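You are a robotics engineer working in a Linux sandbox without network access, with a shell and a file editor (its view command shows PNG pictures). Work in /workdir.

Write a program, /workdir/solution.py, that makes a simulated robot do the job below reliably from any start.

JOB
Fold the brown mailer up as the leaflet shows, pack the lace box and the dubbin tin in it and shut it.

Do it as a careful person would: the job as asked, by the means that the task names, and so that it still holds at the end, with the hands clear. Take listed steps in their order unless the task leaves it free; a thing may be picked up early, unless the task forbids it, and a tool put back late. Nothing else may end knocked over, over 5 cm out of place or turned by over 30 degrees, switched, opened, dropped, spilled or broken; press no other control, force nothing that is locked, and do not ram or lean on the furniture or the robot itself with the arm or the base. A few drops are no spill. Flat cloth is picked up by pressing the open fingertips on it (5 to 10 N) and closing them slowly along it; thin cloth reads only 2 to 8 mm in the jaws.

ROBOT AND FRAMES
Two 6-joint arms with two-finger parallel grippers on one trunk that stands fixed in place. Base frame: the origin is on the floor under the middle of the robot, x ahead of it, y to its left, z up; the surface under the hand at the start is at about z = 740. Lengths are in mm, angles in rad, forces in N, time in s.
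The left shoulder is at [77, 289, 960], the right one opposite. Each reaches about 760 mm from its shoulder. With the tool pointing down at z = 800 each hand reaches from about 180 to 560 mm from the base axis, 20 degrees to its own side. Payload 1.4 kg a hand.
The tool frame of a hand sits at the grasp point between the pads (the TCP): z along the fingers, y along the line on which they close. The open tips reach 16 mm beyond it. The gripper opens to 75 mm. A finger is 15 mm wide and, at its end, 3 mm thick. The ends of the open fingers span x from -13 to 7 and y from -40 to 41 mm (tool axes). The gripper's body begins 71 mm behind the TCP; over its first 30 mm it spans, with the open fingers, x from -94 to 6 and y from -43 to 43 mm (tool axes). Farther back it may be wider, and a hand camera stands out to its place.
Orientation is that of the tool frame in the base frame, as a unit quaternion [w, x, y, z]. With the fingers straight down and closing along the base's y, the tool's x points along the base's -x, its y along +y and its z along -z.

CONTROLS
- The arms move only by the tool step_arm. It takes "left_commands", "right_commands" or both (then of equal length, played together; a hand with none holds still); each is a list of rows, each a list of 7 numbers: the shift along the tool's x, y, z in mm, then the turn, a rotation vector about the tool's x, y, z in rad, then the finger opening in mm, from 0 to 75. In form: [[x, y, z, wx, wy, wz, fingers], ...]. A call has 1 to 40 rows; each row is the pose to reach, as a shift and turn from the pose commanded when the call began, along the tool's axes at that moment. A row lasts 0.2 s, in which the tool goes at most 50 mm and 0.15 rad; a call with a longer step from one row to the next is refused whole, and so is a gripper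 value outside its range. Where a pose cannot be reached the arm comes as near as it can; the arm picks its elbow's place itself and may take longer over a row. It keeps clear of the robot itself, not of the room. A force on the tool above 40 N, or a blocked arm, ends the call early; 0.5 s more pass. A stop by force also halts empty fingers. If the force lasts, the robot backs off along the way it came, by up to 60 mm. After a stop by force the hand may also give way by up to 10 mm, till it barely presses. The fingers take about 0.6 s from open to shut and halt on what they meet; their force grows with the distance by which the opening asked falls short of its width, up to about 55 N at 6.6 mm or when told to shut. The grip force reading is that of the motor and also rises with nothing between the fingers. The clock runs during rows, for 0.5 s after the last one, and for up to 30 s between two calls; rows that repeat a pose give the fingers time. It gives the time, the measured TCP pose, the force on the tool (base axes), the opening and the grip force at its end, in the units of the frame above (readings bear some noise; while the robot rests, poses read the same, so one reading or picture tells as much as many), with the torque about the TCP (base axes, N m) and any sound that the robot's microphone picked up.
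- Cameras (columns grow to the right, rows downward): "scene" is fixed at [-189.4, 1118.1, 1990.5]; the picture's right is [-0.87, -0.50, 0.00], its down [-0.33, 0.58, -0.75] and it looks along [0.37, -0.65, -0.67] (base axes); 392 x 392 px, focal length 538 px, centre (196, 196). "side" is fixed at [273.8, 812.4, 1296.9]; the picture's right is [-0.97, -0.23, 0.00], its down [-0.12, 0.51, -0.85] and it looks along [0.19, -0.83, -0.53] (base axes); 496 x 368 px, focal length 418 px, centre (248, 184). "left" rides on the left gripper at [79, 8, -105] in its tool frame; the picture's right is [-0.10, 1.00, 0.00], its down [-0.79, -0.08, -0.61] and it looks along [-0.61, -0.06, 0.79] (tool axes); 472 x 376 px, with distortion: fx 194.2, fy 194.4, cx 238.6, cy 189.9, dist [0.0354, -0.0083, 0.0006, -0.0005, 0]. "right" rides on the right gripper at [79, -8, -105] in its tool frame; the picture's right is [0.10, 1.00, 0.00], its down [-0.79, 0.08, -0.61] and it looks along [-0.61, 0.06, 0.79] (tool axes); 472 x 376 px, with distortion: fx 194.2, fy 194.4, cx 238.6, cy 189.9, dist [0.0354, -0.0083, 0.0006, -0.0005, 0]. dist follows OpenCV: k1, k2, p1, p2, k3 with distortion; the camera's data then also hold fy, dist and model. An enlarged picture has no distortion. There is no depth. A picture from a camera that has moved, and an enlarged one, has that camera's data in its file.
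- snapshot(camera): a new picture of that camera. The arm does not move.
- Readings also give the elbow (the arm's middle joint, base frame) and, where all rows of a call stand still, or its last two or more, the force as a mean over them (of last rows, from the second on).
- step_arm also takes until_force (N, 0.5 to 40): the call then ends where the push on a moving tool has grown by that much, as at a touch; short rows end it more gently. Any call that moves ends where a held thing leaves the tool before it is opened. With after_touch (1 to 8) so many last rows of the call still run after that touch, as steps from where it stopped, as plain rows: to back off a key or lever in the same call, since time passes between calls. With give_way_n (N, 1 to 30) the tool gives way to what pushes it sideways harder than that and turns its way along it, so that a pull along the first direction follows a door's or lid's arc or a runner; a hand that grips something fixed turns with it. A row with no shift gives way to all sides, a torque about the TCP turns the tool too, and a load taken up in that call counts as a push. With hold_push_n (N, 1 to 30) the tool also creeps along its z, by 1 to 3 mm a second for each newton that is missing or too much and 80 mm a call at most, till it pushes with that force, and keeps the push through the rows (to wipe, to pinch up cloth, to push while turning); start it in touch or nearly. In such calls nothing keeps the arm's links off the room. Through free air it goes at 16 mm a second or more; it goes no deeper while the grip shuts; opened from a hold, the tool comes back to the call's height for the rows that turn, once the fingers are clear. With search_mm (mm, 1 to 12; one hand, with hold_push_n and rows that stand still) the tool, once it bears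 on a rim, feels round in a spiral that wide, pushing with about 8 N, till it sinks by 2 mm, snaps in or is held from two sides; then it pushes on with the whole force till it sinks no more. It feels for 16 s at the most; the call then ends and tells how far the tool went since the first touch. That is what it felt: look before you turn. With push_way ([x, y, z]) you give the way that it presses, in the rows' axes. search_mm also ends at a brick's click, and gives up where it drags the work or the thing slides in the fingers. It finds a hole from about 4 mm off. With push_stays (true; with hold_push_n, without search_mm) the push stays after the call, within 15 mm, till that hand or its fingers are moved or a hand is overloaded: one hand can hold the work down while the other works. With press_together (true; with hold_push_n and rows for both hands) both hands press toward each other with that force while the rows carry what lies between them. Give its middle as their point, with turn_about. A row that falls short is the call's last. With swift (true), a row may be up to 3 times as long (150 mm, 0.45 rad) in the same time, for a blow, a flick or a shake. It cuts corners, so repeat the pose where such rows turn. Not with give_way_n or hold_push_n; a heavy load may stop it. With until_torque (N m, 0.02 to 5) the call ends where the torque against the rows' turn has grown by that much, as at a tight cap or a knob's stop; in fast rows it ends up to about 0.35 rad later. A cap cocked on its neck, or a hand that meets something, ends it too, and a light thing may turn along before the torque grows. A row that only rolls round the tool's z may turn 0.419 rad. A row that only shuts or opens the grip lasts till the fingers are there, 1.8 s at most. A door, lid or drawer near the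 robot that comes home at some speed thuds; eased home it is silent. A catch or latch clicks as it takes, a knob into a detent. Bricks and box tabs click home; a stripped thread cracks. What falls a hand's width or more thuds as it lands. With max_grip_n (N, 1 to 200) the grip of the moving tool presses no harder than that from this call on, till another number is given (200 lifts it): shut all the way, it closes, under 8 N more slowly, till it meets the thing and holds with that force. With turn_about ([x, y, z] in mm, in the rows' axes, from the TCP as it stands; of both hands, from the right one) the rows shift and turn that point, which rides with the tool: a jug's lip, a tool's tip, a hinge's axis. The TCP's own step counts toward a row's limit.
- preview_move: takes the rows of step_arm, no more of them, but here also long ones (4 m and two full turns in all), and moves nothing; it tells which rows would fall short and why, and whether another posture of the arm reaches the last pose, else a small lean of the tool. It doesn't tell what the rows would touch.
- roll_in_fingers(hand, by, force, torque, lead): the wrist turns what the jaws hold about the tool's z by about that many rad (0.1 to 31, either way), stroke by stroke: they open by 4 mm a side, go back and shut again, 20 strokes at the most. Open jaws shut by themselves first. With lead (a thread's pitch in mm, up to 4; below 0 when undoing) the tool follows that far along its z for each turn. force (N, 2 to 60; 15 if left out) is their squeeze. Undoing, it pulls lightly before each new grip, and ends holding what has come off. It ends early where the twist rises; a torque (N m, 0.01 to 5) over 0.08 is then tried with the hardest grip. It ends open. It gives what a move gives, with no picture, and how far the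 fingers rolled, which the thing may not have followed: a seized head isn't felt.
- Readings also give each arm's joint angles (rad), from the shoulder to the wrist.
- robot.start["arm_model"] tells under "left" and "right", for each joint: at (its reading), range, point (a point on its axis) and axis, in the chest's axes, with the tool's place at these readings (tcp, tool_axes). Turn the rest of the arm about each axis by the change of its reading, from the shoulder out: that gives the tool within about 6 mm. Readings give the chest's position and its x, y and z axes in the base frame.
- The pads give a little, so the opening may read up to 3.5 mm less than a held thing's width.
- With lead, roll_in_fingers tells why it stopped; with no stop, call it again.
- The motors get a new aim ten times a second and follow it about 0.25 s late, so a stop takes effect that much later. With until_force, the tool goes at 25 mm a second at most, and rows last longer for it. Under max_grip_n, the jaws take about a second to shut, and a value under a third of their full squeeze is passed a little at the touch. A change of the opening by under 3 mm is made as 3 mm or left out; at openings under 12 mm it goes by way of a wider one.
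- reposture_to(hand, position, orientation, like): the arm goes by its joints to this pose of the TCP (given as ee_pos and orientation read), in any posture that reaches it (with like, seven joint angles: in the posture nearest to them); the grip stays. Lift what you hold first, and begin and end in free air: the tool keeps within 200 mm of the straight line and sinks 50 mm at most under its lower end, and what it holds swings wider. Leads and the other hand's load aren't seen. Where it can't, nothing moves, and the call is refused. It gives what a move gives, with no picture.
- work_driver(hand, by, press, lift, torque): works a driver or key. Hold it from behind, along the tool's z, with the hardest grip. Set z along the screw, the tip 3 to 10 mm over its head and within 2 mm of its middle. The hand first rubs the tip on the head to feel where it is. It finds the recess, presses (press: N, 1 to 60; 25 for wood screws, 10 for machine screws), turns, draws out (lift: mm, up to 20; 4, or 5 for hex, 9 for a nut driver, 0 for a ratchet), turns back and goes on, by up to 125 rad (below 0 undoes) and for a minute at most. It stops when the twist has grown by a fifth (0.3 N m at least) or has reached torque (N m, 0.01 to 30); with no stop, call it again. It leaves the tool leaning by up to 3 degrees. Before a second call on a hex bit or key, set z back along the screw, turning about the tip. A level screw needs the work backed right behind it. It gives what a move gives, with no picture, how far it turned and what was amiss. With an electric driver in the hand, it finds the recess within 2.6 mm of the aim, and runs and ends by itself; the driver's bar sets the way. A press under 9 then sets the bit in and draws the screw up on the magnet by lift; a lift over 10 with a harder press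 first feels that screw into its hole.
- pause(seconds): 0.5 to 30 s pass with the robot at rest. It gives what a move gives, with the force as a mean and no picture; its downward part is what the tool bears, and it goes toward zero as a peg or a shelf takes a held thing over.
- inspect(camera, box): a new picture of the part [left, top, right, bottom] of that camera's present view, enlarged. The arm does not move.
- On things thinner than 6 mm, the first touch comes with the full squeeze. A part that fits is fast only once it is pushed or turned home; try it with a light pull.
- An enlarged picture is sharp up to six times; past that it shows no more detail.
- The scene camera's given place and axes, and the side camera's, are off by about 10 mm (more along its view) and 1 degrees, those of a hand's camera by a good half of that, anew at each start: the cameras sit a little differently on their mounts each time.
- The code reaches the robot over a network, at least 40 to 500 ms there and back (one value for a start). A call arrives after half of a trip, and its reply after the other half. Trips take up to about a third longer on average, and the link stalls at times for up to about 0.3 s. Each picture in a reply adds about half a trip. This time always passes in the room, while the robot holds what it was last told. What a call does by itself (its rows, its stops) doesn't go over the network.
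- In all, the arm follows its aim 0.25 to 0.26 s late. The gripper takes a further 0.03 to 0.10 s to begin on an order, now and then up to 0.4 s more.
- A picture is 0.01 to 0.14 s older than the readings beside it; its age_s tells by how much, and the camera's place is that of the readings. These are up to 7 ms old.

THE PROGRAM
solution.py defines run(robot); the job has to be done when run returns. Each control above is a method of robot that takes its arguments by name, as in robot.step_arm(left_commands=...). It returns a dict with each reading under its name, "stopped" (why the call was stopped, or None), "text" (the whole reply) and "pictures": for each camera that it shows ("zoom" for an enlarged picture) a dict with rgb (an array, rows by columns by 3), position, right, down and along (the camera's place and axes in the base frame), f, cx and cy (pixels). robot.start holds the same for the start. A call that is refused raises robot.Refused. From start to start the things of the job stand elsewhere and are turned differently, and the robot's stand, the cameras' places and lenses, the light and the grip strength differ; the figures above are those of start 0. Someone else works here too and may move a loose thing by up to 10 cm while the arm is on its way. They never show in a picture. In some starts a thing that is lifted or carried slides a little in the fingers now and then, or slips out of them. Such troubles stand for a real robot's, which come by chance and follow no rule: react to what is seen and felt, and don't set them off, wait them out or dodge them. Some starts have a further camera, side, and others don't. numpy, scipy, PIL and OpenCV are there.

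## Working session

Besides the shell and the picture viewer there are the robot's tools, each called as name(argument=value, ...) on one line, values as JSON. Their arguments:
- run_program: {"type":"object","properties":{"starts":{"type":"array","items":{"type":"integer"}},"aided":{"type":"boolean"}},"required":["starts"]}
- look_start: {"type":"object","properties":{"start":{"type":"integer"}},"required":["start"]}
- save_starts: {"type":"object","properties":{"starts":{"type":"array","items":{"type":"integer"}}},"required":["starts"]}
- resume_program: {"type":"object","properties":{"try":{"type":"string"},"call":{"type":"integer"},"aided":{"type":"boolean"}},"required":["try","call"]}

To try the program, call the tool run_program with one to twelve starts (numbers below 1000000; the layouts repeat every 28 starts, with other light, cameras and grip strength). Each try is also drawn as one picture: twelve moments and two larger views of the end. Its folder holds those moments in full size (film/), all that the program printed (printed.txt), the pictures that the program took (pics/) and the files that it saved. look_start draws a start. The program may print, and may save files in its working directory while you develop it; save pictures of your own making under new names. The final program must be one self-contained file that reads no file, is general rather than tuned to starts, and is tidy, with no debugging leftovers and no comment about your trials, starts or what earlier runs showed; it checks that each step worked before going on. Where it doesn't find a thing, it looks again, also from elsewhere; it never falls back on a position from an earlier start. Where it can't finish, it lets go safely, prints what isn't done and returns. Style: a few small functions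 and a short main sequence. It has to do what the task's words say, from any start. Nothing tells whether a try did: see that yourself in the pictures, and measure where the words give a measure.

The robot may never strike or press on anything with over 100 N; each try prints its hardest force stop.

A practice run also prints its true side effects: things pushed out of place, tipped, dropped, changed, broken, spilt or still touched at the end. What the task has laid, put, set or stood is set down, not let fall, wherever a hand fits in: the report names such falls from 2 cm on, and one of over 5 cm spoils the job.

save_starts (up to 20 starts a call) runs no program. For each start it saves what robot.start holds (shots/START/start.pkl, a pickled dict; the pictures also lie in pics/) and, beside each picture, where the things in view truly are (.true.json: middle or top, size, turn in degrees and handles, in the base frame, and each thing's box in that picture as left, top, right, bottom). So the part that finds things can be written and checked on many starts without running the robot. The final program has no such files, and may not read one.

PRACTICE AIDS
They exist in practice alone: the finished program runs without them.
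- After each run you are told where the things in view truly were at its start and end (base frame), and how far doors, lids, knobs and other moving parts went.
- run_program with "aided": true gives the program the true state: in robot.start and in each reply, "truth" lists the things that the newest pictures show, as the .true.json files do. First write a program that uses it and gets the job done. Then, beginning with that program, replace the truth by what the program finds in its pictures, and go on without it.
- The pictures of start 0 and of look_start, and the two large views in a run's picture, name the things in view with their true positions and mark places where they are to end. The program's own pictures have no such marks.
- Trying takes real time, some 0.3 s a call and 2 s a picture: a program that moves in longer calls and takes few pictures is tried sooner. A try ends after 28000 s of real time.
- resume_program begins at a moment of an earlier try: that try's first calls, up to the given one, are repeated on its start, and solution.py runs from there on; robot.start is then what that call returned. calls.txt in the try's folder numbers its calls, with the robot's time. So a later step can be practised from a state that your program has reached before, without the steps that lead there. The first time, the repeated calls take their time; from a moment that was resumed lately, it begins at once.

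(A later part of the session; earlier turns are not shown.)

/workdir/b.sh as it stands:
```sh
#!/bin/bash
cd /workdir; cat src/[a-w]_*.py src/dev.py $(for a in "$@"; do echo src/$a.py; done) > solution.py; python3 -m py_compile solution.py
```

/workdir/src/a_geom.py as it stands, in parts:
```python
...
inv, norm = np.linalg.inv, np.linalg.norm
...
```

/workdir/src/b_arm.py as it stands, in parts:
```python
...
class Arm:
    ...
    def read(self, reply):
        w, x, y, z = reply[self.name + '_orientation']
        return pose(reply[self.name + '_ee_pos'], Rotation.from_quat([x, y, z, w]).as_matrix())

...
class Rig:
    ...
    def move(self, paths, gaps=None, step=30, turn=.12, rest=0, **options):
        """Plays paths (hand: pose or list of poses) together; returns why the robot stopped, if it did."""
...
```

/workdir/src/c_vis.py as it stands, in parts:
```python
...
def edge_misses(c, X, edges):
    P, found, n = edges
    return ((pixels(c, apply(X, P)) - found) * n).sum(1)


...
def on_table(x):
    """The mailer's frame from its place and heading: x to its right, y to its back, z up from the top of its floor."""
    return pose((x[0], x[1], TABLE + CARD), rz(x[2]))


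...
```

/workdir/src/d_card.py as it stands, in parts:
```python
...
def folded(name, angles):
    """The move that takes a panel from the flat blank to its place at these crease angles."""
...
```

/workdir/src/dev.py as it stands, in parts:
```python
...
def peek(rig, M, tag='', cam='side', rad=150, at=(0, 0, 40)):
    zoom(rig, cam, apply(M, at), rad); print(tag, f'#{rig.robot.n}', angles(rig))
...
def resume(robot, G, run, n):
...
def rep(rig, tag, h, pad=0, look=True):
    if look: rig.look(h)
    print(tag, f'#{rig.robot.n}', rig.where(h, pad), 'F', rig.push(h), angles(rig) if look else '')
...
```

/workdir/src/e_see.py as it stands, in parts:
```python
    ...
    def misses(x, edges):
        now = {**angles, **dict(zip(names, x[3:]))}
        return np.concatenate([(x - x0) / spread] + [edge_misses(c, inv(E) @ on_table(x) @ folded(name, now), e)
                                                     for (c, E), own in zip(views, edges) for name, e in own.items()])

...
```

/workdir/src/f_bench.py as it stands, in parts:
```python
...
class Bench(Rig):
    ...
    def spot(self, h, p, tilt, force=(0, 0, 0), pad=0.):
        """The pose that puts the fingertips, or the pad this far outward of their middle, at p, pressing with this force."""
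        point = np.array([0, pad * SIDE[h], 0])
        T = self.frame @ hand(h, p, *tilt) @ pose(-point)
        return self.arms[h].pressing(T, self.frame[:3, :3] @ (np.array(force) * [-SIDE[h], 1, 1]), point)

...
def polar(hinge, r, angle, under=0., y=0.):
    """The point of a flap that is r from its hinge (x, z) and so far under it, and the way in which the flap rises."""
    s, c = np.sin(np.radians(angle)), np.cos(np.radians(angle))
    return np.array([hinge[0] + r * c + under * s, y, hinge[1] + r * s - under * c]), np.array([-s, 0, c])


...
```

```bash
cd /workdir && cat src/e_see.py src/f_bench.py src/dev.py src/x7.py
```

```text
# ---------------------------------------------------------------- seeing the part-folded mailer

def counterclockwise(polygon):
    P = np.array(polygon, float)
    return P if cv2.contourArea(P.astype(np.float32), True) > 0 else P[::-1]


RIMS = {name: rim(counterclockwise(panel[3])) for name, panel in PANELS.items()}
CORNERS = {name: np.array([(x, y, z) for x, y in panel[3] for z in (0, -CARD)]) for name, panel in PANELS.items()}


def covered(c, X, angles):
    """The pixels that the mailer would cover, X being its frame as seen from the camera."""
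    mask = np.zeros(c['rgb'].shape[:2], np.uint8)
    for name in PANELS:
        P = apply(X @ folded(name, angles), np.vstack([CORNERS[name], RIMS[name][0][::6]]))
        P = P[P[:, 2] > 15]
        if len(P) > 2:
            cv2.fillConvexPoly(mask, cv2.convexHull((pixels(c, P) * 8).astype(np.int32)), 1, shift=3)
    return mask


def silhouette(c, X, angles, reach):
    """For each panel, the rim points that stand against the table, and where the picture shows them."""
    mask, out = covered(c, X, angles), {}
    tint = cv2.GaussianBlur(c['rgb'][..., 0].astype(np.float32) - c['rgb'][..., 1], (0, 0), .7)
    for name, (P, N) in RIMS.items():
        Y, along = X @ folded(name, angles), np.cross([0, 0, 1], N)
        u, n, _, _ = across(c, Y, P, along, N, reach)
        P = P - np.outer(((pixels(c, apply(Y, P - [0, 0, CARD])) - u) * n).sum(1) > 0, [0, 0, CARD])
        u, n, s, lines = across(c, Y, P, along, N, reach)
        hue, t = sample(shades(c)[0], lines), sample(tint, lines)
        offset, height = peak(np.where((hue[:, 4:-12] > .02) & (hue[:, 13:-3] < -.05), t[:, 7:-9] - t[:, 9:-7], 0), s)
        ok = (height > 4) & (apply(Y, P)[:, 2] > 40) & (sample(mask.astype(np.float32), u + 2.5 * n) < .5)
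        if ok.any():
            out[name] = P[ok], (u + n * offset[:, None])[ok], n[ok]
    return out


def likeness(views, M, angles):
    """Card that the model covers, less table that it covers."""
    hues = [shades(c)[0][covered(c, inv(E) @ M, angles) > 0] for c, E in views]
    return sum((hue > .02).sum() - 2 * (hue < -.05).sum() for hue in hues)


def fit_mailer(views, M, angles, doubt, reaches=(16, 10, 6, 4, 3)):
    """Refines the mailer's place and the crease angles named in doubt (name: degrees) from views (picture, camera).
    Also gives the spread of the place, in mm at a corner of the floor."""
    angles, names = dict(angles), list(doubt)
    for name in [name for name in names if doubt[name] > 10] * 2:
        tries = angles.get(name, 0) + np.linspace(-1, 1, 21) * 2 * doubt[name]
        angles[name] = max(tries, key=lambda a: likeness(views, M, {**angles, name: a}) - abs(a - tries[10]))
    x0 = np.r_[M[:2, 3], heading(M), [angles.get(name, 0) for name in names]]
    x, spread = x0, np.r_[10, 10, 5, [doubt[name] for name in names]]

    def misses(x, edges):
        now = {**angles, **dict(zip(names, x[3:]))}
        return np.concatenate([(x - x0) / spread] + [edge_misses(c, inv(E) @ on_table(x) @ folded(name, now), e)
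                                                     for (c, E), own in zip(views, edges) for name, e in own.items()])

    for reach in reaches:
        edges = [silhouette(c, inv(E) @ on_table(x), {**angles, **dict(zip(names, x[3:]))}, reach) for c, E in views]
        fit = least_squares(misses, x, args=(edges,), loss='cauchy', f_scale=max(1, reach / 4), ftol=1e-3)
        x = fit.x
    variance = np.diag(np.linalg.pinv(fit.jac.T @ fit.jac)) * 9
    return on_table(x), {**angles, **dict(zip(names, x[3:]))}, np.sqrt(variance[:3] @ [1, 1, 4])


CELL = 4.
GRID = np.stack(np.meshgrid(np.arange(80., 880, CELL), np.arange(-660., 760, CELL), indexing='ij'), -1)


def from_above(c, E, image, z=TABLE):
    """An image of this picture laid out on the grid of the table; zero where it doesn't show."""
    P = apply(inv(E), np.dstack([GRID, np.full(GRID.shape[:2], z)]))
    return np.nan_to_num(sample(image.astype(np.float32), pixels(c, P))) * (P[..., 2] > 40)


def search_blank(views):
    """The place at which the flat blank's shape best matches the views, and the share of it that agrees."""
    seen = np.clip(sum(from_above(c, E, 1. * (shades(c)[0] > .02) - (shades(c)[0] < -.05)) for c, E in views), -1, 1)
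    seen, best = cv2.copyMakeBorder(seen.astype(np.float32), 82, 82, 82, 82, cv2.BORDER_CONSTANT), (0, None)
    for turn in range(-180, 180, 4):
        shape = np.zeros((165, 165), np.uint8)
        cv2.fillPoly(shape, [np.int32((OUTLINE @ rz(turn)[:2, :2].T / CELL + 82)[:, ::-1] * 8)], 1, shift=3)
        shape = 2. * shape - cv2.dilate(shape, np.ones((13, 13)))
        score = cv2.matchTemplate(seen, shape.astype(np.float32), cv2.TM_CCORR) / abs(shape).sum()
        if score.max() > best[0]:
            best = score.max(), on_table([*GRID.reshape(-1, 2)[score.argmax()], turn])
    return best[1], best[0]


# ---------------------------------------------------------------- working on the mailer

class Bench(Rig):
    """The arms and the mailer. Places are measured from the middle of the mailer's floor, along those of its axes
    that point most nearly to the moving hand's own side (x) and away from the robot (y)."""

    def __init__(self, robot):
        super().__init__(robot)
        self.M, self.angles = None, {}

    @property
    def frame(self):
        return self.M @ pose(R=rz(-90 - 90 * round(heading(self.M) / 90)))

    def spot(self, h, p, tilt, force=(0, 0, 0), pad=0.):
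        """The pose that puts the fingertips, or the pad this far outward of their middle, at p, pressing with this force."""
        point = np.array([0, pad * SIDE[h], 0])
        T = self.frame @ hand(h, p, *tilt) @ pose(-point)
        return self.arms[h].pressing(T, self.frame[:3, :3] @ (np.array(force) * [-SIDE[h], 1, 1]), point)

    def where(self, h, pad=0.):
        return apply(inv(self.frame) @ self.at(h), (0, pad * SIDE[h], 0)) * [-SIDE[h], 1, 1]

    def push(self, h):
        """The force with which the hand pushes."""
        return self.force(h) @ self.frame[:3, :3] * [SIDE[h], -1, -1]

    def travel(self, poses, gaps=None):
        """Swings the hands through free air."""
        self.move({h: self.arms[h].swing(self.arms[h].target(), T) for h, T in poses.items()}, gaps, step=45, turn=.14)

    def rise(self, heights):
        self.move({h: pose((0, 0, up)) @ self.at(h) for h, up in heights.items()}, step=20)

    def hold(self, h, p, tilt, newtons=26, height=50, brace=0):
        """Comes down on the card and pins it to the table."""
        self.travel({h: self.spot(h, (*p, height), tilt)}, {h: 0})
        self.move({h: [self.spot(h, (*p, 14), tilt), self.spot(h, (*p, 5), tilt)] +
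                   [self.spot(h, (*p, 1), tilt, (0, 0, -n)) for n in np.linspace(0, newtons, 6)] + [self.spot(h, (*p, 1), tilt, (-brace, 0, -newtons))]}, step=20, rest=1)

    def measure(self, hands, doubt=None):
        """Updates the mailer's place and the doubted crease angles from the hands' cameras."""
        pictures = [self.look(h) for h in hands]
        views = [(c, self.eye(c)) for c in pictures]
        self.M, self.angles, spread = fit_mailer(views, self.M, self.angles, doubt or {})
        return spread


def pin(bench, h, p, up=0., force=(0, 0, 0)):
    """The leaning fingertip over the place p of the table, turned so that the hand stays in reach."""
    swing = SIDE[h] * np.clip((p[0] - 380) * .3, -45, 30)
    return bench.arms[h].pressing(on_table([*p[:2], swing - 90]) @ hand(h, (0, 0, up), 40), np.array(force))


def slide(bench, shift):
    """Slides the flat blank under one fingertip."""
    start = apply(bench.M, (0, 20, 0))
    h = 'left' if start[1] + shift[1] / 2 > 0 else 'right'
    line = start + np.outer(np.linspace(0, 1.1, int(norm(shift) / 10) + 2), [*shift, 0])
    force = np.array([*(4 * shift / norm(shift)), -10])
    bench.travel({h: pin(bench, h, start, 40), OTHER[h]: lookout(bench, OTHER[h], 230)}, {h: 0})
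    bench.move({h: [pin(bench, h, start, up) for up in (20, 6)] + [pin(bench, h, start, 0, (0, 0, -n)) for n in (1, 5, 10)] +
                [pin(bench, h, p, 0, force) for p in line] + [pin(bench, h, line[-1], 0, force * k) for k in (1, .6, .2)] +
                [pin(bench, h, line[-1], up) for up in (15, 50)]}, step=40)
    bench.M = pose((*shift, 0)) @ bench.M


def best_stroke(M, turn):
    """The hand and the arc along which it can turn the blank the farthest by pushing one of its edges."""
    P, N = rim(OUTLINE, 8)
    best = (0, 0)
    for p, n in zip(P, N):
        lever, start = np.sign(turn) * np.cross(n, p)[2], p + 12 * n
        if lever > 150 and cv2.pointPolygonTest(OUTLINE.astype(np.float32), tuple(start[:2]), True) < -11:
            arc = np.array([M[:3, 3] + rz(a) @ M[:3, :3] @ start for a in np.linspace(0, turn + 4 * np.sign(turn), int(abs(turn) / 3) + 3)])
            for h, s in SIDE.items():
                fine = (abs(arc[:, 0] - 385) < 178) & (s * (arc[:, 1] - M[1, 3]) > 70) & (norm(arc[:, :2] - [60, 300 * s], axis=1) < 540)
                count = np.cumprod(fine).sum()
                if (count, lever) > best[:2]:
                    best = count, lever, h, arc[:count]
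    return best[2:]


def swivel(bench, turn):
    """Turns the flat blank about one fingertip, which pins its middle, by pushing an edge with the other."""
    h, arc = best_stroke(bench.M, turn)
    o, middle = OTHER[h], bench.M[:3, 3]

    def at(p, up, force=(0, 0, 0)):
        T = on_table([*p[:2], -90]) @ hand(h, (0, 0, up), 8, np.clip((p[0] - 400) / 5, 0, 30), 35)
        return bench.arms[h].pressing(T, np.array(force))

    pull = np.gradient(arc, axis=0)
    pull = 3 * pull / norm(pull, axis=1)[:, None] - [0, 0, 3]
    pushes = [at(arc[0], up) for up in (25, 10, 2, -3)] + [at(p, -3, f) for p, f in zip(arc[[0, *range(len(arc))]], [(0, 0, -3), *pull])]
    pins = [pin(bench, o, middle, up) for up in (20, 6)] + [pin(bench, o, middle, 0, (0, 0, -n)) for n in np.minimum(7, 1 + 3 * np.arange(len(pushes) - 2))]
    bench.travel({h: at(arc[0], 50), o: pin(bench, o, middle, 40)}, {h: 0, o: 0})
    bench.move({h: pushes + [at(arc[-1], up) for up in (-3, -3, 10, 50)], o: pins + [pins[-1]] + [pin(bench, o, middle, up) for up in (0, 15, 50)]}, step=45)


def lookout(bench, h, out=150):
    """A pose beside the mailer from which the hand's camera sees it."""
    x, y = np.clip(bench.M[:2, 3], [340, -60], [420, 120])
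    return on_table([x, y, -90]) @ hand(h, (out, -30, 130), 15)


def find_blank(bench):
    bench.travel({h: lookout(bench, h) for h in SIDE})
    views = [(c, bench.eye(c)) for c in map(bench.look, SIDE)]
    bench.M = fit_mailer(views, search_blank(views)[0], {}, {})[0]


def lay_out(bench, place, note=lambda *a: 0):
    """Brings the flat blank to this place with its lid to the left."""
    for _ in range(14):
        shift, turn = place - bench.M[:2, 3], -heading(bench.M)
        if norm(shift) > (14 if abs(turn) < 5 else 35):
            slide(bench, shift)
        elif abs(turn) >= 5:
            swivel(bench, turn)
        else:
            return
        find_blank(bench); note(shift, turn)
    raise Failed('the blank would not slide into place')


def polar(hinge, r, angle, under=0., y=0.):
    """The point of a flap that is r from its hinge (x, z) and so far under it, and the way in which the flap rises."""
    s, c = np.sin(np.radians(angle)), np.cos(np.radians(angle))
    return np.array([hinge[0] + r * c + under * s, y, hinge[1] + r * s - under * c]), np.array([-s, 0, c])


def prise(bench, h, hinge, edge, y, lean, push, top, note):
    """The pad of the outer finger pushes a flap's edge toward its hinge and carries it up; tells if it kept hold."""
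    def at(p, force=(0, 0, 0)):
        return bench.spot(h, p, (lean,), force, 37.5)

    def arc(angle):
        p, up = polar((hinge, low), edge - hinge, angle, y=y)
        return at(p, up * min(4, angle / 4) + np.array([-up[2], 0, up[0]]) * push)

    bench.move({h: [at((edge + 8, y, z)) for z in (30, 8, 3, -1, -3, -5)]}, {h: 75}, rest=1)
    low = bench.where(h, 37.5)[2]; note('down')
    bench.move({h: [at((edge, y, low), (-4, 0, -1)), at((edge, y, low), (-push, 0, -2))]}, step=4, rest=1); note('push')
    for lo in np.arange(0, top, top / 3):
        bench.move({h: [arc(angle) for angle in np.linspace(lo, lo + top / 3, 4)[1:]]}, step=2); note(f'arc{lo + top / 3:.0f}')
    p = bench.where(h, 37.5)
    bench.move({h: [at(p + [2, 0, 0]), at((edge + 12, y, p[2]))]}, step=15); note('off')
    return np.hypot(p[0] - hinge, p[2] - low) > edge - hinge - 18


def raise_flap(bench, h, hinge, edge, y, top, note):
    """Creases a flap that lies flat, until a fingertip fits under it."""
    bench.travel({h: bench.spot(h, (edge + 8, y, 50), (8,), pad=37.5)}, {h: 75})
    prise(bench, h, hinge, edge, y, 8, 24, 33, note)
    ok = prise(bench, h, hinge, edge, y, 30, 10, top, note)
    bench.move({h: bench.spot(h, (edge + 20, y, 90), (20,), pad=37.5)})
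    return ok


import pickle, os, time
np.set_printoptions(precision=1, suppress=True, linewidth=200)
LOG = []
class Spy:
    def __init__(s, robot): s.robot = robot; s.start = robot.start; s.Refused = robot.Refused; s.truth = {}; s.n = 0
    def __getattr__(s, name):
        def f(**kw):
            r = getattr(s.robot, name)(**kw); s.n += 1
            if r.get('truth'): s.fresh = {t['name'].replace('brown mailer ', ''): t for t in r['truth']}; s.truth.update(s.fresh)
            if r.get('stopped') and 'until_force' not in kw: print('STOP', s.n, r['stopped'])
            for l in r['text'].split('\n'):
                if any(k in l for k in ('sound', 'short', 'heard')): print('  #', s.n, l[:230])
            LOG.append(dict(n=s.n, name=name, r={k: v for k, v in r.items() if k not in ('text', 'pictures')}))
            return r
        return f
_play = Rig.play
def play(self, rows, options):
    r = _play(self, rows, options); LOG[-1]['cmd'] = {h: a.command.copy() for h, a in self.arms.items()}; LOG[-1]['gap'] = {h: a.gap for h, a in self.arms.items()}; LOG[-1]['M'] = getattr(self, 'M', None); LOG[-1]['angles'] = dict(self.angles); return r
Rig.play = play
def tipview(rig, h, w=45):
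    return rig.robot.inspect(camera=h, box=[238 - int(w * 1.25), 170 - w, 238 + int(w * 1.25), 170 + w])['pictures']['zoom']
def short(n): return ''.join(w[0] for w in n.split())
def angles(rig):
    T = rig.robot.fresh; m = T.get('brown mailer', {})
    return f"M{m.get('centre')},{m.get('yaw')},t{m.get('tilt')} " + ' '.join(f"{short(n)}={t['now']:.0f}" for n, t in sorted(T.items(), key=lambda v: short(v[0])) if 'now' in t and abs(t['now']) > .5)
def show(rig, tag='', M=None, hands=SIDE):
    I = inv(M) if M is not None else np.eye(4); o = []
    for h in hands:
        T = rig.at(h); C = rig.arms[h].target()
        o.append(f"{h[0]} p{(I@T)[:3,3]} e{I[:3,:3]@(T-C)[:3,3]} F{I[:3,:3]@rig.force(h)} g{rig.reply[h+'_finger_gap']}")
    print(f"{tag} #{rig.robot.n}", ' | '.join(o))
def zoom(rig, cam, P, rad):
    c = FIXED[cam]
    u = pixels(c, apply(inv(camera_pose(c)), P)); w = rad * c['f'] / norm(P - c['position']); H, W = c['rgb'].shape[:2]
    box = [int(np.clip(v, 0, m)) for v, m in zip([u[0] - w * W / H, u[1] - w, u[0] + w * W / H, u[1] + w], (W, H, W, H))]
    return rig.robot.inspect(camera=cam, box=box)['pictures']['zoom']
def peek(rig, M, tag='', cam='side', rad=150, at=(0, 0, 40)):
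    zoom(rig, cam, apply(M, at), rad); print(tag, f'#{rig.robot.n}', angles(rig))
def true_M(robot):
    m = [t for t in robot.start['truth'] if t['name'] == 'brown mailer'][0]
    return on_table([*m['centre'][:2], m['yaw']])
def save(rig, **kw):
    pickle.dump(dict(log=LOG, arms={h: dict(vars(a)) for h, a in rig.arms.items()}, fixed=FIXED, **kw), open('log.pkl', 'wb'))
import signal, hashlib, traceback
def _dog(*a): raise RuntimeError('watchdog')
def key(robot): return hashlib.md5(repr([robot.start['left_ee_pos'], robot.start['right_ee_pos'], robot.start['pictures']['scene']['position']]).encode()).hexdigest()[:8]
FIXED = {}
def run(robot):
    try: signal.signal(signal.SIGVTALRM, _dog); signal.setitimer(signal.ITIMER_VIRTUAL, 900)
    except Exception as e: print('no watchdog', e)
    G = {}; FIXED.update({c: v for c, v in robot.start.get('pictures', {}).items() if c in ('scene', 'side')})
    try: main(Spy(robot), G)
    except Exception: print(traceback.format_exc()[-700:])
    if 'rig' in G: save(G['rig'], M=G.get('M'))
def resume(robot, G, run, n):
    import glob
    d = pickle.load(open(glob.glob(f'/workdir/runs/{run}*')[0] + '/log.pkl', 'rb')); e = [e for e in d['log'] if 'cmd' in e and e['n'] <= n][-1]
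    rig = G['rig'] = Bench.__new__(Bench); rig.robot = robot; rig.reply = e['r']; rig.arms = {}; robot.n = n; LOG.extend(v for v in d['log'] if v['n'] <= n)
    for h in SIDE:
        a = rig.arms[h] = Arm.__new__(Arm); vars(a).update(d['arms'][h]); a.command = e['cmd'][h]; a.gap = e.get('gap', {h: a.gap})[h]
    FIXED.update(d.get('fixed') or pickle.load(open('/workdir/shots/0/start.pkl', 'rb'))['pictures']); M = G['M'] = rig.M = d['M'] if e.get('M') is None else e['M']
    rig.angles = dict(e.get('angles', {}))
    return rig, M
VIEWS = [((110, -40, 130), 0, 0, 0), ((60, 10, 90), 35, 0, 0), ((30, -30, 90), 45, 0, 70), ((60, -20, 110), 10, 25, 100), ((40, -60, 100), 0, 35, 40),
         ((90, 0, 80), 20, -15, 20), ((110, 20, 90), 20, 0, -50), ((20, 0, 70), 25, -5, 40)]
def quick(robot, G):
    rig = G['rig'] = Bench(robot); f = f'/workdir/cache/{key(robot)}.pkl'
    if os.path.exists(f):
        M, e = pickle.load(open(f, 'rb'))
        for h in SIDE: rig.arms[h].errors = e[h]
    else:
        M = true_M(robot); F = on_table([*M[:2, 3], -90]); views = []
        for h in SIDE:
            o = OTHER[h]; rig.move({o: rig.arms[o].swing(rig.at(o), pose([300, SIDE[o] * 400, 930], DOWN))})
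            for v in VIEWS:
                T = F @ hand(h, *v)
                if rig.arms[h].solve(T)[1] < .08: continue
                rig.move({h: rig.arms[h].swing(rig.arms[h].target(), T)}, rest=2, step=40)
                c = rig.look(h); r = fit_outline(c, inv(rig.eye(c)) @ M)
                if r: views.append((c, *r))
        M, res = calibrate(rig, views, M); print(M[:3, 3], heading(M), res)
        pickle.dump((M, {h: a.errors for h, a in rig.arms.items()}), open(f, 'wb'))
    G['M'] = rig.M = M
    rig.move({h: rig.arms[h].swing(rig.arms[h].target(), M @ hand(h, (150, -30, 130), 15)) for h in SIDE}, {h: 0 for h in SIDE})
    return rig, M

_look = Rig.look
def look(self, cam):
    c = _look(self, cam); LOG[-1].update(pic={k: v for k, v in c.items() if k != 'shades'}, eye=self.eye(c), M=self.M, angles=dict(self.angles)); return c
Rig.look = look
def rep(rig, tag, h, pad=0, look=True):
    if look: rig.look(h)
    print(tag, f'#{rig.robot.n}', rig.where(h, pad), 'F', rig.push(h), angles(rig) if look else '')
def seen(rig, hands, doubt=None):
    t = time.process_time(); s = rig.measure(hands, doubt)
    print(f'  seen #{rig.robot.n}', rig.M[:2, 3], f'{heading(rig.M):.1f} s={s:.1f}', {short(k): round(v) for k, v in rig.angles.items()}, f'{time.process_time()-t:.1f}s', '| true', angles(rig))
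L, R = 'left', 'right'
def park(b, hands=SIDE, x=150): b.travel({h: b.spot(h, (x, -30, 130), (15,)) for h in hands})
def main(robot, G):
    b, M = resume(robot, G, '030', 24); print(b.M[:2,3], heading(b.M)); seen(b, (L, R))
    b.travel({R: b.spot(R, (200, -30, 130), (15,))})
    b.hold(L, (30, -20), (40,), 28, brace=6); rep(b, 'hold', L, 0, False)
    raise_flap(b, R, 59, 121.7, -30, 50, lambda t: rep(b, t, R, 37.5, t != 'down'))
    b.rise({L: 80}); seen(b, (L, R), {'front': 15})
    b.travel({L: b.spot(L, (300, -30, 130), (15,))})
    b.hold(R, (-140, 0), (40,), 28, 70, 6); rep(b, 'hold', R, 0, False)
    raise_flap(b, L, 236.4, 293.5, 0, 60, lambda t: rep(b, t, L, 37.5, t != 'down'))
    b.rise({R: 80}); seen(b, (L, R), {'front': 5, 'tuck': 15})
    assert robot.truth['tuck flap']['now'] > 8
    b.hold(R, (35, 0), (55,), height=70)
    h, a = L, (52,)
    b.travel({h: b.spot(h, (305, 0, 40), a)}, {h: 0})
    b.move({h: [b.spot(h, (300, 0, 3), a), b.spot(h, (282, 0, 3), a)]}, step=8); rep(b, 'in', h)
    for seg in (((222, 3), (218, 8), (210, 15)), ((200, 25), (188, 35)), ((170, 48), (140, 60)), ((100, 72), (70, 85), (54, 98)), ((52, 110), (52, 120), (52, 130)), ((52, 140), (52, 148))):
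        path = []
        for r, d in seg:
            p, n = polar((59, -1.5), r, d, 4 if d > 30 else 0); path.append(b.spot(h, p, a, n * 260 / r))
        b.move({h: path}, step=8, rest=1); rep(b, f'{r},{d}', h); peek(b, b.M, rad=230, at=(0, 60, 60))
```

View /workdir/start0/pics/000_side.png

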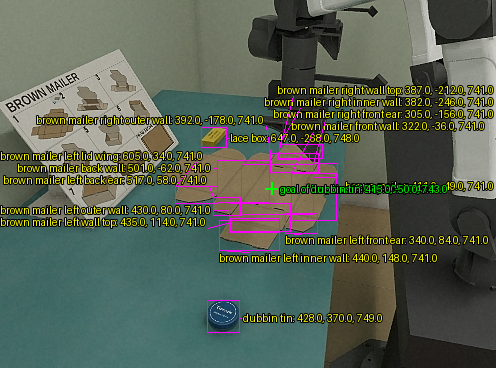

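```bash
cd /workdir && tail -40 runs/031*/printed.txt; cat runs/031*/calls.txt | sed -n '80,110p' | cut -c1-160; cat kit.py clear.py last.py
```

```text
down #31 [128.  -28.9  -2. ] F [ 0.1 -1.6 -6.8] 
push #33 [120.7 -30.8  -0.9] F [-15.1  -0.7  -0.4] M[376.0, -39.0, 741.0],0.0,t0 fw=1
arc11 #35 [120.5 -32.    8.9] F [-16.    1.5   1.7] M[376.0, -39.0, 741.0],0.0,t0 fw=10
arc22 #37 [117.6 -31.1  18.2] F [-15.4   1.2   1. ] M[376.0, -39.0, 741.0],0.0,t0 fw=18
arc33 #39 [114.4 -32.1  27. ] F [-14.3   1.9  -1. ] M[376.0, -39.0, 741.0],0.0,t0 fw=27
off #41 [131.4 -31.   25.3] F [ 1.1 -0.9  1.8] M[376.0, -39.0, 741.0],0.0,t0 fw=8
down #42 [129.2 -30.1  -1.3] F [-2.8  0.  -9.3] 
push #44 [114.1 -28.8  -0. ] F [-3.1  0.5 -0.3] M[376.0, -39.0, 741.0],0.0,t0 fw=11
arc17 #46 [109.4 -28.9  16.4] F [-2.9  1.   4.1] M[376.0, -39.0, 741.0],0.0,t0 fw=27
arc33 #48 [102.  -27.3  32.5] F [-2.3 -1.2  3.5] M[376.0, -39.0, 741.0],0.0,t0 fw=42
arc50 #50 [ 93.6 -28.2  42.3] F [-3.   0.5  2.3] M[376.0, -39.0, 741.0],0.0,t0 fw=54
off #52 [134.3 -28.2  40.9] F [ 0.8 -1.8 -0.3] M[376.0, -39.0, 741.0],0.0,t0 fw=24
  seen #56 [371.9 -28.3] 0.3 s=1.0 {'f': 25} 0.5s | true M[374.0, -36.0, 742.0],-1.0,t0 fw=24
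hold #59 [-140.8   -2.1    2.1] F [-11.6  -2.  -29. ] 
down #61 [300.8   0.6  -3.9] F [ 0.1 -0.3 -3. ] 
push #63 [293.4  -2.2  -4.1] F [-15.3   0.7  -1.2] M[374.0, -35.0, 742.0],-1.0,t0 fw=24
arc11 #65 [293.5  -1.4   4.2] F [-16.1  -0.4   1.4] M[374.0, -35.0, 742.0],-1.0,t0 fw=24 tf=8
arc22 #67 [291.1  -0.5  15. ] F [-17.   -0.8   1.4] M[374.0, -35.0, 742.0],-1.0,t0 fw=24 tf=19
arc33 #69 [286.8  -2.   23.5] F [-13.5   1.3  -1. ] M[374.0, -35.0, 742.0],-1.0,t0 fw=24 tf=29
off #71 [304.5  -1.3  22.8] F [ 0.8  0.9 -0.6] M[374.0, -35.0, 742.0],-1.0,t0 fw=24 tf=9
down #72 [302.6   0.4  -3.5] F [-0.7 -0.5 -4.4] 
push #74 [286.5  -1.8  -3.6] F [-2.3 -0.5  0.3] M[374.0, -35.0, 742.0],-1.0,t0 fw=24 tf=12
arc20 #76 [281.1  -1.6  14.9] F [-2.8 -0.1  2.8] M[374.0, -35.0, 742.0],-1.0,t0 fw=24 l=1 tf=28
arc40 #78 [272.9  -1.2  29.7] F [-2.1  1.   4. ] M[374.0, -35.0, 742.0],-1.0,t0 fw=24 l=3 tf=40
arc60 #80 [262.2  -0.1  39.6] F [-2.2 -0.6  3.2] M[374.0, -35.0, 742.0],-1.0,t0 fw=24 l=3 tf=55
off #82 [308.5  -0.6  39.2] F [-0.4  1.4 -0. ] M[374.0, -35.0, 742.0],-1.0,t0 fw=24 tf=25
  seen #86 [369.4 -27.6] -0.4 s=1.7 {'f': -343, 't': 30} 0.6s | true M[372.0, -39.0, 742.0],0.0,t0 fw=24 tf=25
in #91 [283.5  -1.1   1.4] F [-0.8 -0.6  1. ] M[372.0, -38.0, 741.0],0.0,t0 fw=18 tf=25
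210,15 #93 [265.3   0.5  50.2] F [-2.7 -0.6  0.7] M[372.0, -38.0, 741.0],0.0,t0 bw=4 fw=18 l=6 tf=36
 #94 M[372.0, -38.0, 741.0],0.0,t0 bw=4 fw=18 l=6 tf=36
188,35 #96 [220.5  -1.   98.9] F [-2.1 -0.9  1. ] M[372.0, -38.0, 741.0],0.0,t0 bw=20 fw=18 l=14 tf=34
 #97 M[372.0, -38.0, 741.0],0.0,t0 bw=20 fw=18 l=14 tf=34
140,60 #99 [130.2   1.5 124.7] F [-2.1 -0.4 -3.1] M[372.0, -38.0, 741.0],0.0,t0 bw=15 fw=18 l=69 tf=26
 #100 M[372.0, -38.0, 741.0],0.0,t0 bw=15 fw=18 l=69 tf=26
54,98 #102 [52.  -0.3 56.8] F [-1.7  0.8 -1.6] M[372.0, -38.0, 741.0],0.0,t0 bw=28 fw=18 l=127 tf=26
 #103 M[372.0, -38.0, 741.0],0.0,t0 bw=28 fw=18 l=127 tf=26
52,130 #105 [25.2 -0.2 48. ] F [-2.3  1.  -5.8] M[372.0, -38.0, 741.0],0.0,t0 bw=36 fw=18 l=137 llw=-3 rlw=-3 tf=26
 #106 M[372.0, -38.0, 741.0],0.0,t0 bw=36 fw=18 l=137 llw=-3 rlw=-3 tf=26
52,148 #108 [ 9.9 -0.  47. ] F [ -4.9   0.4 -11.3] M[372.0, -38.0, 741.0],0.0,t0 bw=35 fw=18 l=139 llw=-8 rlw=-8 tf=22
 #109 M[372.0, -38.0, 741.0],0.0,t0 bw=35 fw=18 l=139 llw=-8 rlw=-8 tf=22
80 122.7 s snapshot
81 124.2 s step_arm
82 124.2 s snapshot
83 125.2 s step_arm
84 127.2 s step_arm
85 127.3 s snapshot
86 127.4 s snapshot
87 129.6 s step_arm
88 132.6 s step_arm
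89 134.2 s step_arm
90 136.4 s step_arm
91 136.5 s snapshot
92 139.1 s step_arm
93 139.2 s snapshot
94 139.3 s inspect
95 142.1 s step_arm
96 142.2 s snapshot
97 142.3 s inspect
98 145.5 s step_arm
99 145.6 s snapshot
100 145.7 s inspect
101 149.3 s step_arm
102 149.4 s snapshot
103 149.5 s inspect
104 151.5 s step_arm
105 151.6 s snapshot
106 151.7 s inspect
107 153.1 s step_arm
108 153.2 s snapshot
109 153.3 s inspect
import glob, pickle
for f in sorted(glob.glob('/workdir/src/[a-w]_*.py')): exec(compile(open(f).read(), f, 'exec'))
exec(open('/workdir/clear.py').read())
np.set_printoptions(precision=1, suppress=True, linewidth=200)
def Q(h, T): return solve_joints(SIDE[h], T @ inv(TIP))
def test(tag, M, angles, pic=False, lim=25, **hands):
    qs, gaps, mg = {}, {}, []
    for h in SIDE:
        p, a, gap, *c = hands.get(h, ((300, -50, 150), (10,), 0))
        qs[h], m = Q(h, M @ hand(h, p, *a) @ pose(-np.array(c[0] if c else (0, 0, 0)))); gaps[h] = gap
        if h in hands: mg.append(f'{h[0]}{m:.2f}' + ('' if m > .1 else str(qs[h])))
    d = clearances(qs, gaps, M, angles)
    print(tag, *mg, ' '.join(f'{k}={v:.0f}' for k, v in sorted(d.items(), key=lambda kv: kv[1])[:6] if v < lim))
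    if pic: draw(qs, gaps, M, angles)
def worst(M, angles, hands, skip=()):
    qs, gaps, m = {}, {}, 99
    for h in SIDE:
        p, a, gap, *c = hands.get(h, ((300, -50, 150), (10,), 0))
        qs[h], mg = Q(h, M @ hand(h, p, *a) @ pose(-np.array(c[0] if c else (0, 0, 0)))); gaps[h] = gap
        if h in hands: m = min(m, mg * 100)
    d = clearances(qs, gaps, M, angles); d['reach'] = m
    for k in d:
        if 'finger-table' in k: d[k] *= 2
    return min((v, k) for k, v in d.items() if not any(s in k for s in skip))
def search(cases, x0, lo, hi, n=150, skip=(), seed=0, cap=30):
    """cases(x) -> list of (M, angles, hands)"""
    rng = np.random.default_rng(seed); lo, hi = np.array(lo, float), np.array(hi, float)
    def f(x, bar=-1e9):
        w = (99, '')
        for c in cases(x):
            w = min(w, worst(*c, skip))
            if w[0] <= bar: break
        return w
    x = np.array(x0, float); b = f(x)
    for i in range(n):
        if b[0] >= cap: break
        y = np.clip(x + (hi - lo) * rng.normal(size=len(x)) * rng.choice([.05, .15, .4]) * (rng.random(len(x)) < .6), lo, hi); v = f(y, b[0])
        if v[0] > b[0]: x, b = y, v
    print(np.round(x), f'{b[0]:.0f}', b[1]); return x
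"""Offline clearance model (dev only). Exec'd after solution.py's definitions."""
from scipy.spatial import cKDTree
def _box(lo, hi, st=8):
    g = np.stack(np.meshgrid(*[np.linspace(a, b, max(2, int((b - a) / st) + 1)) for a, b in zip(lo, hi)]), -1).reshape(-1, 3)
    return g[((g == lo) | (g == hi)).any(1)]
def _cyl(a, b, r, st=10):
    a, b = np.array(a, float), np.array(b, float); d = (b - a) / norm(b - a); u = np.cross(d, [.3, .5, .81]); u /= norm(u); v = np.cross(d, u)
    th = np.linspace(0, 2 * np.pi, max(6, int(6.3 * r / st)), endpoint=False); ring = np.outer(np.cos(th), u) + np.outer(np.sin(th), v)
    return np.vstack([a + (b - a) * t + r * ring for t in np.linspace(0, 1, int(norm(b - a) / st) + 2)] + [e + r * .5 * ring for e in (a, b)])
def _finger():
    P = []
    for z in np.r_[0:12:2, 12:86:4]:
        t = np.interp(z, [0, 27, 68, 85], [2.6, 7, 24, 5]); x0 = np.interp(z, [0, 3, 50, 75], [-4, -8, -49, -94])
        for x in np.linspace(x0, 6 if z else 4, max(3, int((6 - x0) / 5))): P += [(x, 0, -z), (x, t, -z)]
    return np.array(P)
FING = _finger()
BODY = np.vstack([_box((-94, -43, -105), (6, 43, -85)), _cyl((-44, 0, -105), (-44, 0, -213), 30), _box((-92, -20, -150), (-70, 20, -108))])
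CAM = np.vstack([_cyl((-16, 0, -138), (80, 0, -135), 6), _cyl((76, 0, -118), (104, 0, -152), 17)])
def cloud(s, q, gap):
    L = links(s, q); T = L[-1] @ TIP
    f = FING + [0, gap / 2, 0]
    return dict(finger=apply(T, np.vstack([f, f * [1, -1, 1]])), body=apply(T, BODY), cam=apply(T, CAM + [0, 8 * s, 0]),
        wrist=np.vstack([apply(L[3], _cyl((-70, 0, 74), (35, 0, 74), 32)), apply(L[3], _cyl((0, -45, 0), (0, 45, 0), 33)), _cyl(L[2][:3, 3], L[3][:3, 3], 28, 16)]))
TIPMASK = np.tile(FING[:, 2] > -13, 2)
def panel_dist(name, angles, P):
    Q = apply(inv(folded(name, angles)), P); poly = np.array(PANELS[name][3], float)
    a, b = poly, np.roll(poly, -1, 0); d = b - a; w = Q[:, None, :2] - a
    t = np.clip((w * d).sum(2) / (d * d).sum(1), 0, 1); e = norm(w - t[..., None] * d, axis=2).min(1)
    cr = d[:, 0] * w[..., 1] - d[:, 1] * w[..., 0]; inside = (cr >= -1e-6).all(1) | (cr <= 1e-6).all(1)
    return np.hypot(np.where(inside, 0, e), Q[:, 2] + 1.5) - 1.5
def clearances(qs, gaps, M, angles):
    C = {h: cloud(SIDE[h], qs[h], gaps[h]) for h in SIDE}; out = {}
    t = {k: cKDTree(v) for k, v in C['right'].items()}
    for a, P in C['left'].items():
        for b in t: out[f'L{a}-R{b}'] = t[b].query(P, distance_upper_bound=60)[0].min()
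    for h in SIDE:
        c = dict(C[h]); c['finger'] = c['finger'][~TIPMASK]
        for a, P in c.items():
            out[f'{h[0]}{a}-table'] = P[:, 2].min() - 740 + (5 if a == 'finger' else 0)
            if a != 'finger': out[f'{h[0]}{a}-platform'] = np.hypot(np.maximum(P[:, 0] - 135, 0), np.maximum(P[:, 2] - 905, 0)).min()
            if M is None: continue
            Q = apply(inv(M), P); Q = Q[Q[:, 2] < 260]
            if len(Q):
                for n in PANELS:
                    if abs(folded(n, angles) - np.eye(4)).max() > 1e-3: out[f'{h[0]}{a}-{n}'] = panel_dist(n, angles, Q).min()
    return out
def draw(qs, gaps, M, angles, file='/workdir/v/d.png'):
    im = np.full((420, 1260, 3), 255, np.uint8); I = inv(M)
    views = [lambda P: np.c_[210 + .7 * P[:, 0], 230 - .7 * P[:, 1]], lambda P: np.c_[630 + .7 * P[:, 0], 360 - .7 * P[:, 2]], lambda P: np.c_[1050 + .7 * P[:, 1], 360 - .7 * P[:, 2]]]
    for v in views:
        for h, col in (('left', (200, 0, 0)), ('right', (0, 0, 200))):
            for P in cloud(SIDE[h], qs[h], gaps[h]).values():
                for u in v(apply(I, P)).astype(int):
                    if 0 <= u[0] < 1260 and 0 <= u[1] < 420: im[u[1], u[0]] = col
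        for n in PANELS: cv2.polylines(im, [v(apply(folded(n, angles), np.c_[PANELS[n][3], np.zeros(len(PANELS[n][3]))])).astype(np.int32)], True, (0, 130, 0), 1)
    cv2.imwrite(file, im)
import glob,pickle,cv2,numpy as np
def last(k=-1): return sorted(glob.glob('/workdir/runs/*'))[k]
def log(d=None): return pickle.load(open((d or last())+'/log.pkl','rb'))
def grid(ims,nc,out='/workdir/v/a.png',sc=1):
    ims=[cv2.resize(i,None,fx=sc,fy=sc,interpolation=cv2.INTER_CUBIC if sc>1 else cv2.INTER_AREA) for i in ims]
    H=max(i.shape[0] for i in ims); W=max(i.shape[1] for i in ims); nr=(len(ims)+nc-1)//nc
    o=np.zeros((nr*H,nc*W,3),np.uint8)
    for k,im in enumerate(ims): o[k//nc*H:k//nc*H+im.shape[0],k%nc*W:k%nc*W+im.shape[1]]=im
    cv2.imwrite(out,o)
if __name__=='__main__':
    import sys
    d=last() if len(sys.argv)<5 else glob.glob(f'/workdir/runs/{sys.argv[4]}*')[0]
    fs=[f for f in sorted(glob.glob(d+'/pics/*.png')) if '/000_' not in f and any(k in f.split('/')[-1] for k in sys.argv[1].split(','))]
    ims=[]
    for f in fs:
        im=cv2.imread(f); im=np.clip(im.astype(float)*1.35,0,255).astype(np.uint8); cv2.putText(im,f.split('/')[-1][:-4],(3,16),0,.55,(0,255,255),1); ims.append(im)
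    grid(ims,int(sys.argv[2]),sc=float(sys.argv[3])); print(d,len(ims))
```

```bash
cd /workdir && python3 - <<'E'
s=open('src/e_see.py').read()
s=s.replace('''    def misses(x, edges):
        now = {**angles, **dict(zip(names, x[3:]))}
        return np.concatenate([(x - x0) / spread] + [edge_misses(c, inv(E) @ on_table(x) @ folded(name, now), e)
                                                     for (c, E), own in zip(views, edges) for name, e in own.items()])
''','''    def misses(x, edges, scale):
        now = {**angles, **dict(zip(names, x[3:]))}
        off = [edge_misses(c, inv(E) @ on_table(x) @ folded(name, now), e) for (c, E), own in zip(views, edges) for name, e in own.items()]
        return np.concatenate([(x - x0) / spread] + [np.sign(r) * scale * np.sqrt(np.log1p((r / scale) ** 2)) for r in off])
''').replace("fit = least_squares(misses, x, args=(edges,), loss='cauchy', f_scale=max(1, reach / 4), ftol=1e-3)","fit = least_squares(misses, x, args=(edges, max(1, reach / 4)), bounds=(x0 - 3 * spread, x0 + 3 * spread), ftol=1e-3)")
open('src/e_see.py','w').write(s)
E
cat > src/x9.py <<'E'
def main(robot, G):
    b, M = resume(robot, G, '031', 90); b.angles = {'front': 18, 'tuck': 25}
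    h, a = L, (53,)
    for seg in (((222, 3), (218, 8), (210, 15), (200, 25), (190, 35)), ((186, 43), (184, 52)), ((110, 48), (50, 36)), ((50, 45), (50, 60)), ((50, 75), (50, 90), (50, 105)), ((50, 120), (50, 135), (50, 148)), ((50, 158),)):
        path = []
        for r, d in seg:
            p, n = polar((59, -1.5), r, d, 4 if d > 30 else 0); path.append(b.spot(h, p, a, n * 260 / r))
        b.move({h: path}, step=8, rest=1); rep(b, f'{r},{d}', h); peek(b, b.M, rad=230, at=(0, 60, 60))
    b.move({R: [b.spot(R, (35, 0, 3), (55,)), b.spot(R, (50, 0, 25), (55,)), b.spot(R, (75, 0, 70), (55,))]}, step=10); rep(b, 'up', R); peek(b, b.M, rad=230, at=(0, 60, 60))
    for seg in ((140, 125), (110, 100), (92,)):
        path = []
        for d in seg:
            p, n = polar((0, 21), 100, d); path.append(b.spot(R, (-p[0] + 4, 0, p[2]), (55,), (n[0] * 3, 0, -n[2] * 3)))
        b.move({R: path}, step=10, rest=2); rep(b, f'lid {d}', R); rep(b, ' L', L, 0, False); peek(b, b.M, rad=230, at=(0, 60, 60))
    b.move({R: b.spot(R, (130, 0, 150), (45,))})
    path = [b.spot(h, polar((59, -1.5), 50, d, 6)[0], a) for d in (150, 130, 110, 90, 70)] + [b.spot(h, (170, 0, 40), a)]
    b.move({h: path}, step=10, rest=3); rep(b, 'off', L); peek(b, b.M, rad=230, at=(0, 60, 60))
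E
./b.sh x9
```

```text
(no output)
```

resume_program(try="031", call=90, aided=true)

```text
refused: try: one of 020_start0, 021_start0, 022_start0, 023_start0, 024_start0, 025_start0, 026_start0, 027_start0, 028_start0, 029_start0, 030_start0, 031_start0
```

resume_program(try="031_start0", call=90, aided=true)

```text
start 0: the program ran to its end; ended at 172 s after 37 calls; force stops 0; side effects: none; picture: runs/032_start0/film.png
truly, at the start (base frame, mm): brown mailer middle [411.0, -49.0, 741.0], turned -98.0 degrees; lace box middle [647.0, -268.0, 748.0], turned -96.0 degrees; brown mailer inside top [415.0, -50.0, 743.0], turned -98.0 degrees; dubbin tin middle [428.0, 370.0, 749.0], turned 167.0 degrees; brown mailer left front ear middle [340.0, 84.0, 741.0], turned to -0.0 degrees (shut 90.0, open 0.0); brown mailer left wall top middle [435.0, 114.0, 741.0], turned to 0.0 degrees (shut 90.0, open 0.0); brown mailer left outer wall middle [430.0, 80.0, 741.0], turned to -0.0 degrees (shut 90.0, open 0.0); brown mailer left inner wall middle [440.0, 148.0, 741.0], turned to 0.0 degrees (shut 90.0, open 0.0); brown mailer front wall middle [322.0, -36.0, 741.0], turned to 0.0 degrees (shut 90.0, open 0.0); brown mailer left back ear middle [517.0, 58.0, 741.0], turned to 0.0 degrees (shut 90.0, open 0.0); brown mailer back wall middle [501.0, -62.0, 741.0], turned to -0.0 degrees (shut 90.0, open 0.0); brown mailer right front ear middle [305.0, -156.0, 741.0], turned to -0.0 degrees (shut 90.0, open 0.0); brown mailer right inner wall middle [382.0, -246.0, 741.0], turned to 0.0 degrees (shut 90.0, open 0.0); brown mailer left lid wing middle [605.0, 34.0, 741.0], turned to 0.0 degrees (shut 90.0, open 0.0); brown mailer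 right outer wall middle [392.0, -178.0, 741.0], turned to -0.0 degrees (shut 90.0, open 0.0); brown mailer right wall top middle [387.0, -212.0, 741.0], turned to 0.0 degrees (shut 90.0, open 0.0)
truly, at the end (base frame, mm): brown mailer middle [371.0, -55.0, 742.0], turned 1.0 degrees; lace box middle [647.0, -268.0, 748.0], turned -96.0 degrees; brown mailer inside top [371.0, -51.0, 743.0], turned 1.0 degrees; dubbin tin middle [428.0, 370.0, 749.0], turned 167.0 degrees; brown mailer lid middle [369.0, 31.0, 859.0], turned to -4.8 degrees (shut 90.0, open 0.0); brown mailer back wall middle [370.0, 9.0, 773.0], turned to 79.3 degrees (shut 90.0, open 0.0); brown mailer front wall middle [372.0, -144.0, 752.0], turned to 19.9 degrees (shut 90.0, open 0.0); brown mailer right lid wing middle [480.0, 33.0, 859.0], turned to 0.1 degrees (shut 90.0, open 0.0); brown mailer right back ear middle [491.0, 14.0, 771.0], turned to -6.8 degrees (shut 90.0, open 0.0); brown mailer left lid wing middle [259.0, 29.0, 859.0], turned to 0.1 degrees (shut 90.0, open 0.0); brown mailer tuck flap middle [369.0, 44.0, 942.0], turned to 19.1 degrees (shut 90.0, open 0.0); brown mailer left back ear middle [249.0, 10.0, 771.0], turned to -6.8 degrees (shut 90.0, open 0.0); brown mailer left front ear middle [251.0, -145.0, 752.0], turned to 0.0 degrees (shut 90.0, open 0.0); brown mailer right front ear middle [493.0, -141.0, 752.0], turned to 0.0 degrees (shut 90.0, open 0.0); brown mailer left outer wall middle [241.0, -57.0, 741.0], turned to -0.0 degrees (shut 90.0, open 0.0); brown mailer right outer wall middle [501.0, -53.0, 742.0], turned to 0.0 degrees (shut 90.0, open 0.0)
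truly, parts that move: brown mailer left front ear turns from 90 (shut) to 0 (open) degrees: -0 at the start, -0 to -0 on the way, 0 at the end; brown mailer left wall top turns from 90 (shut) to 0 (open) degrees: 0 at the start, 0 to 0 on the way, -0 at the end; brown mailer left outer wall turns from 90 (shut) to 0 (open) degrees: -0 at the start, -0 to 0.1 on the way, -0 at the end; brown mailer left inner wall turns from 90 (shut) to 0 (open) degrees: 0 at the start, 0 to 0 on the way, -0 at the end; brown mailer front wall turns from 90 (shut) to 0 (open) degrees: 0 at the start, 0 to 53.8 on the way, 19.9 at the end; brown mailer left back ear turns from 90 (shut) to 0 (open) degrees: 0 at the start, -19.5 to 0.2 on the way, -6.8 at the end; brown mailer back wall turns from 90 (shut) to 0 (open) degrees: -0 at the start, -0.1 to 143.9 on the way, 79.3 at the end; brown mailer right front ear turns from 90 (shut) to 0 (open) degrees: -0 at the start, -0 to -0 on the way, 0 at the end
190,35 #92 [220.8  -1.3  99.3] F [-3.  -0.8  0.9] M[372.0, -38.0, 741.0],0.0,t0 bw=20 fw=18 l=14 tf=34
 #93 M[372.0, -38.0, 741.0],0.0,t0 bw=20 fw=18 l=14 tf=34
184,52 #95 [179.2  -1.2 137.9] F [-2.5 -0.5  1.3] M[372.0, -38.0, 741.0],0.0,t0 bw=39 fw=18 l=14 tf=30
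 #96 M[372.0, -38.0, 741.0],0.0,t0 bw=39 fw=18 l=14 tf=30
50,36 #98 [105.7  -0.7  32.5] F [-14.    1.3  -8.4] M[372.0, -38.0, 741.0],0.0,t0 bw=36 fw=18 l=36 tf=25
 #99 M[372.0, -38.0, 741.0],0.0,t0 bw=36 fw=18 l=36 tf=25
50,60 #101 [85.   0.4 51.7] F [-7.3  0.1 -6.8] M[372.0, -38.0, 741.0],0.0,t0 bw=62 fw=18 l=35 tf=25
 #102 M[372.0, -38.0, 741.0],0.0,t0 bw=62 fw=18 l=35 tf=25
50,105 #104 [47.7  1.9 50.6] F [-1.7  0.8 -0.9] M[372.0, -38.0, 741.0],0.0,t0 bw=100 fw=18 l=35 tf=25
 #105 M[372.0, -38.0, 741.0],0.0,t0 bw=100 fw=18 l=35 tf=25
50,148 #107 [21.1 -0.4 31. ] F [-6.4  0.1 -7. ] M[372.0, -38.0, 741.0],0.0,t0 bw=137 fw=18 l=13 lbe=-5 rbe=-5 tf=21
 #108 M[372.0, -38.0, 741.0],0.0,t0 bw=137 fw=18 l=13 lbe=-5 rbe=-5 tf=21
50,158 #110 [17.5 -0.4 26.8] F [-11.2  -0.8 -10.6] M[372.0, -38.0, 741.0],0.0,t0 bw=144 fw=18 l=4 lbe=-19 rbe=-19 tf=20
 #111 M[372.0, -38.0, 741.0],0.0,t0 bw=144 fw=18 l=4 lbe=-20 rbe=-20 tf=20
up #113 [76.5  0.4 66.3] F [ 0.6 -1.1  1.2] M[371.0, -47.0, 741.0],1.0,t0 bw=141 fw=20 l=-9 lbe=-14 rbe=-14 tf=18
 #114 M[371.0, -47.0, 741.0],1.0,t0 bw=141 fw=20 l=-9 lbe=-14 rbe=-14 tf=18
lid 125 #116 [ 60.3  -0.  103.6] F [-1.7 -0.6  2. ] M[371.0, -47.0, 741.0],1.0,t0 bw=141 fw=20 l=-17 lbe=-13 rbe=-13 tf=18
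 L #116 [10.4 -1.3 28.2] F [-2.8  0.1 -7.6] 
 #117 M[371.0, -47.0, 741.0],1.0,t0 bw=141 fw=20 l=-17 lbe=-13 rbe=-13 tf=18
lid 100 #119 [ 21.1  -2.  118.2] F [-2.2  0.1  1.7] M[371.0, -47.0, 741.0],1.0,t0 bw=141 fw=20 l=-38 lbe=-13 rbe=-13 tf=19
 L #119 [10.6 -1.7 28.1] F [-4.2  0.7 -7.6] 
 #120 M[371.0, -47.0, 741.0],1.0,t0 bw=141 fw=20 l=-38 lbe=-13 rbe=-13 tf=19
lid 92 #122 [  7.5  -2.5 120.7] F [-2.4  1.4 -0.7] M[371.0, -47.0, 741.0],1.0,t0 bw=140 fw=20 l=-47 lbe=-13 rbe=-13 tf=19
 L #122 [10.9 -1.1 28.8] F [-4.1  0.3 -8.9] 
 #123 M[371.0, -47.0, 741.0],1.0,t0 bw=140 fw=20 l=-47 lbe=-13 rbe=-13 tf=19
off #126 [170.8  -0.   38.5] F [ 0.1 -0.3 -0.1] M[371.0, -55.0, 742.0],1.0,t0 bw=79 fw=20 l=-5 lbe=-7 rbe=-7 tf=19
 #127 M[371.0, -55.0, 742.0],1.0,t0 bw=79 fw=20 l=-5 lbe=-7 rbe=-7 tf=19
```

```bash
cd /workdir && python3 last.py zoom 4 .75
```

```text
/workdir/runs/032_start0 12
```

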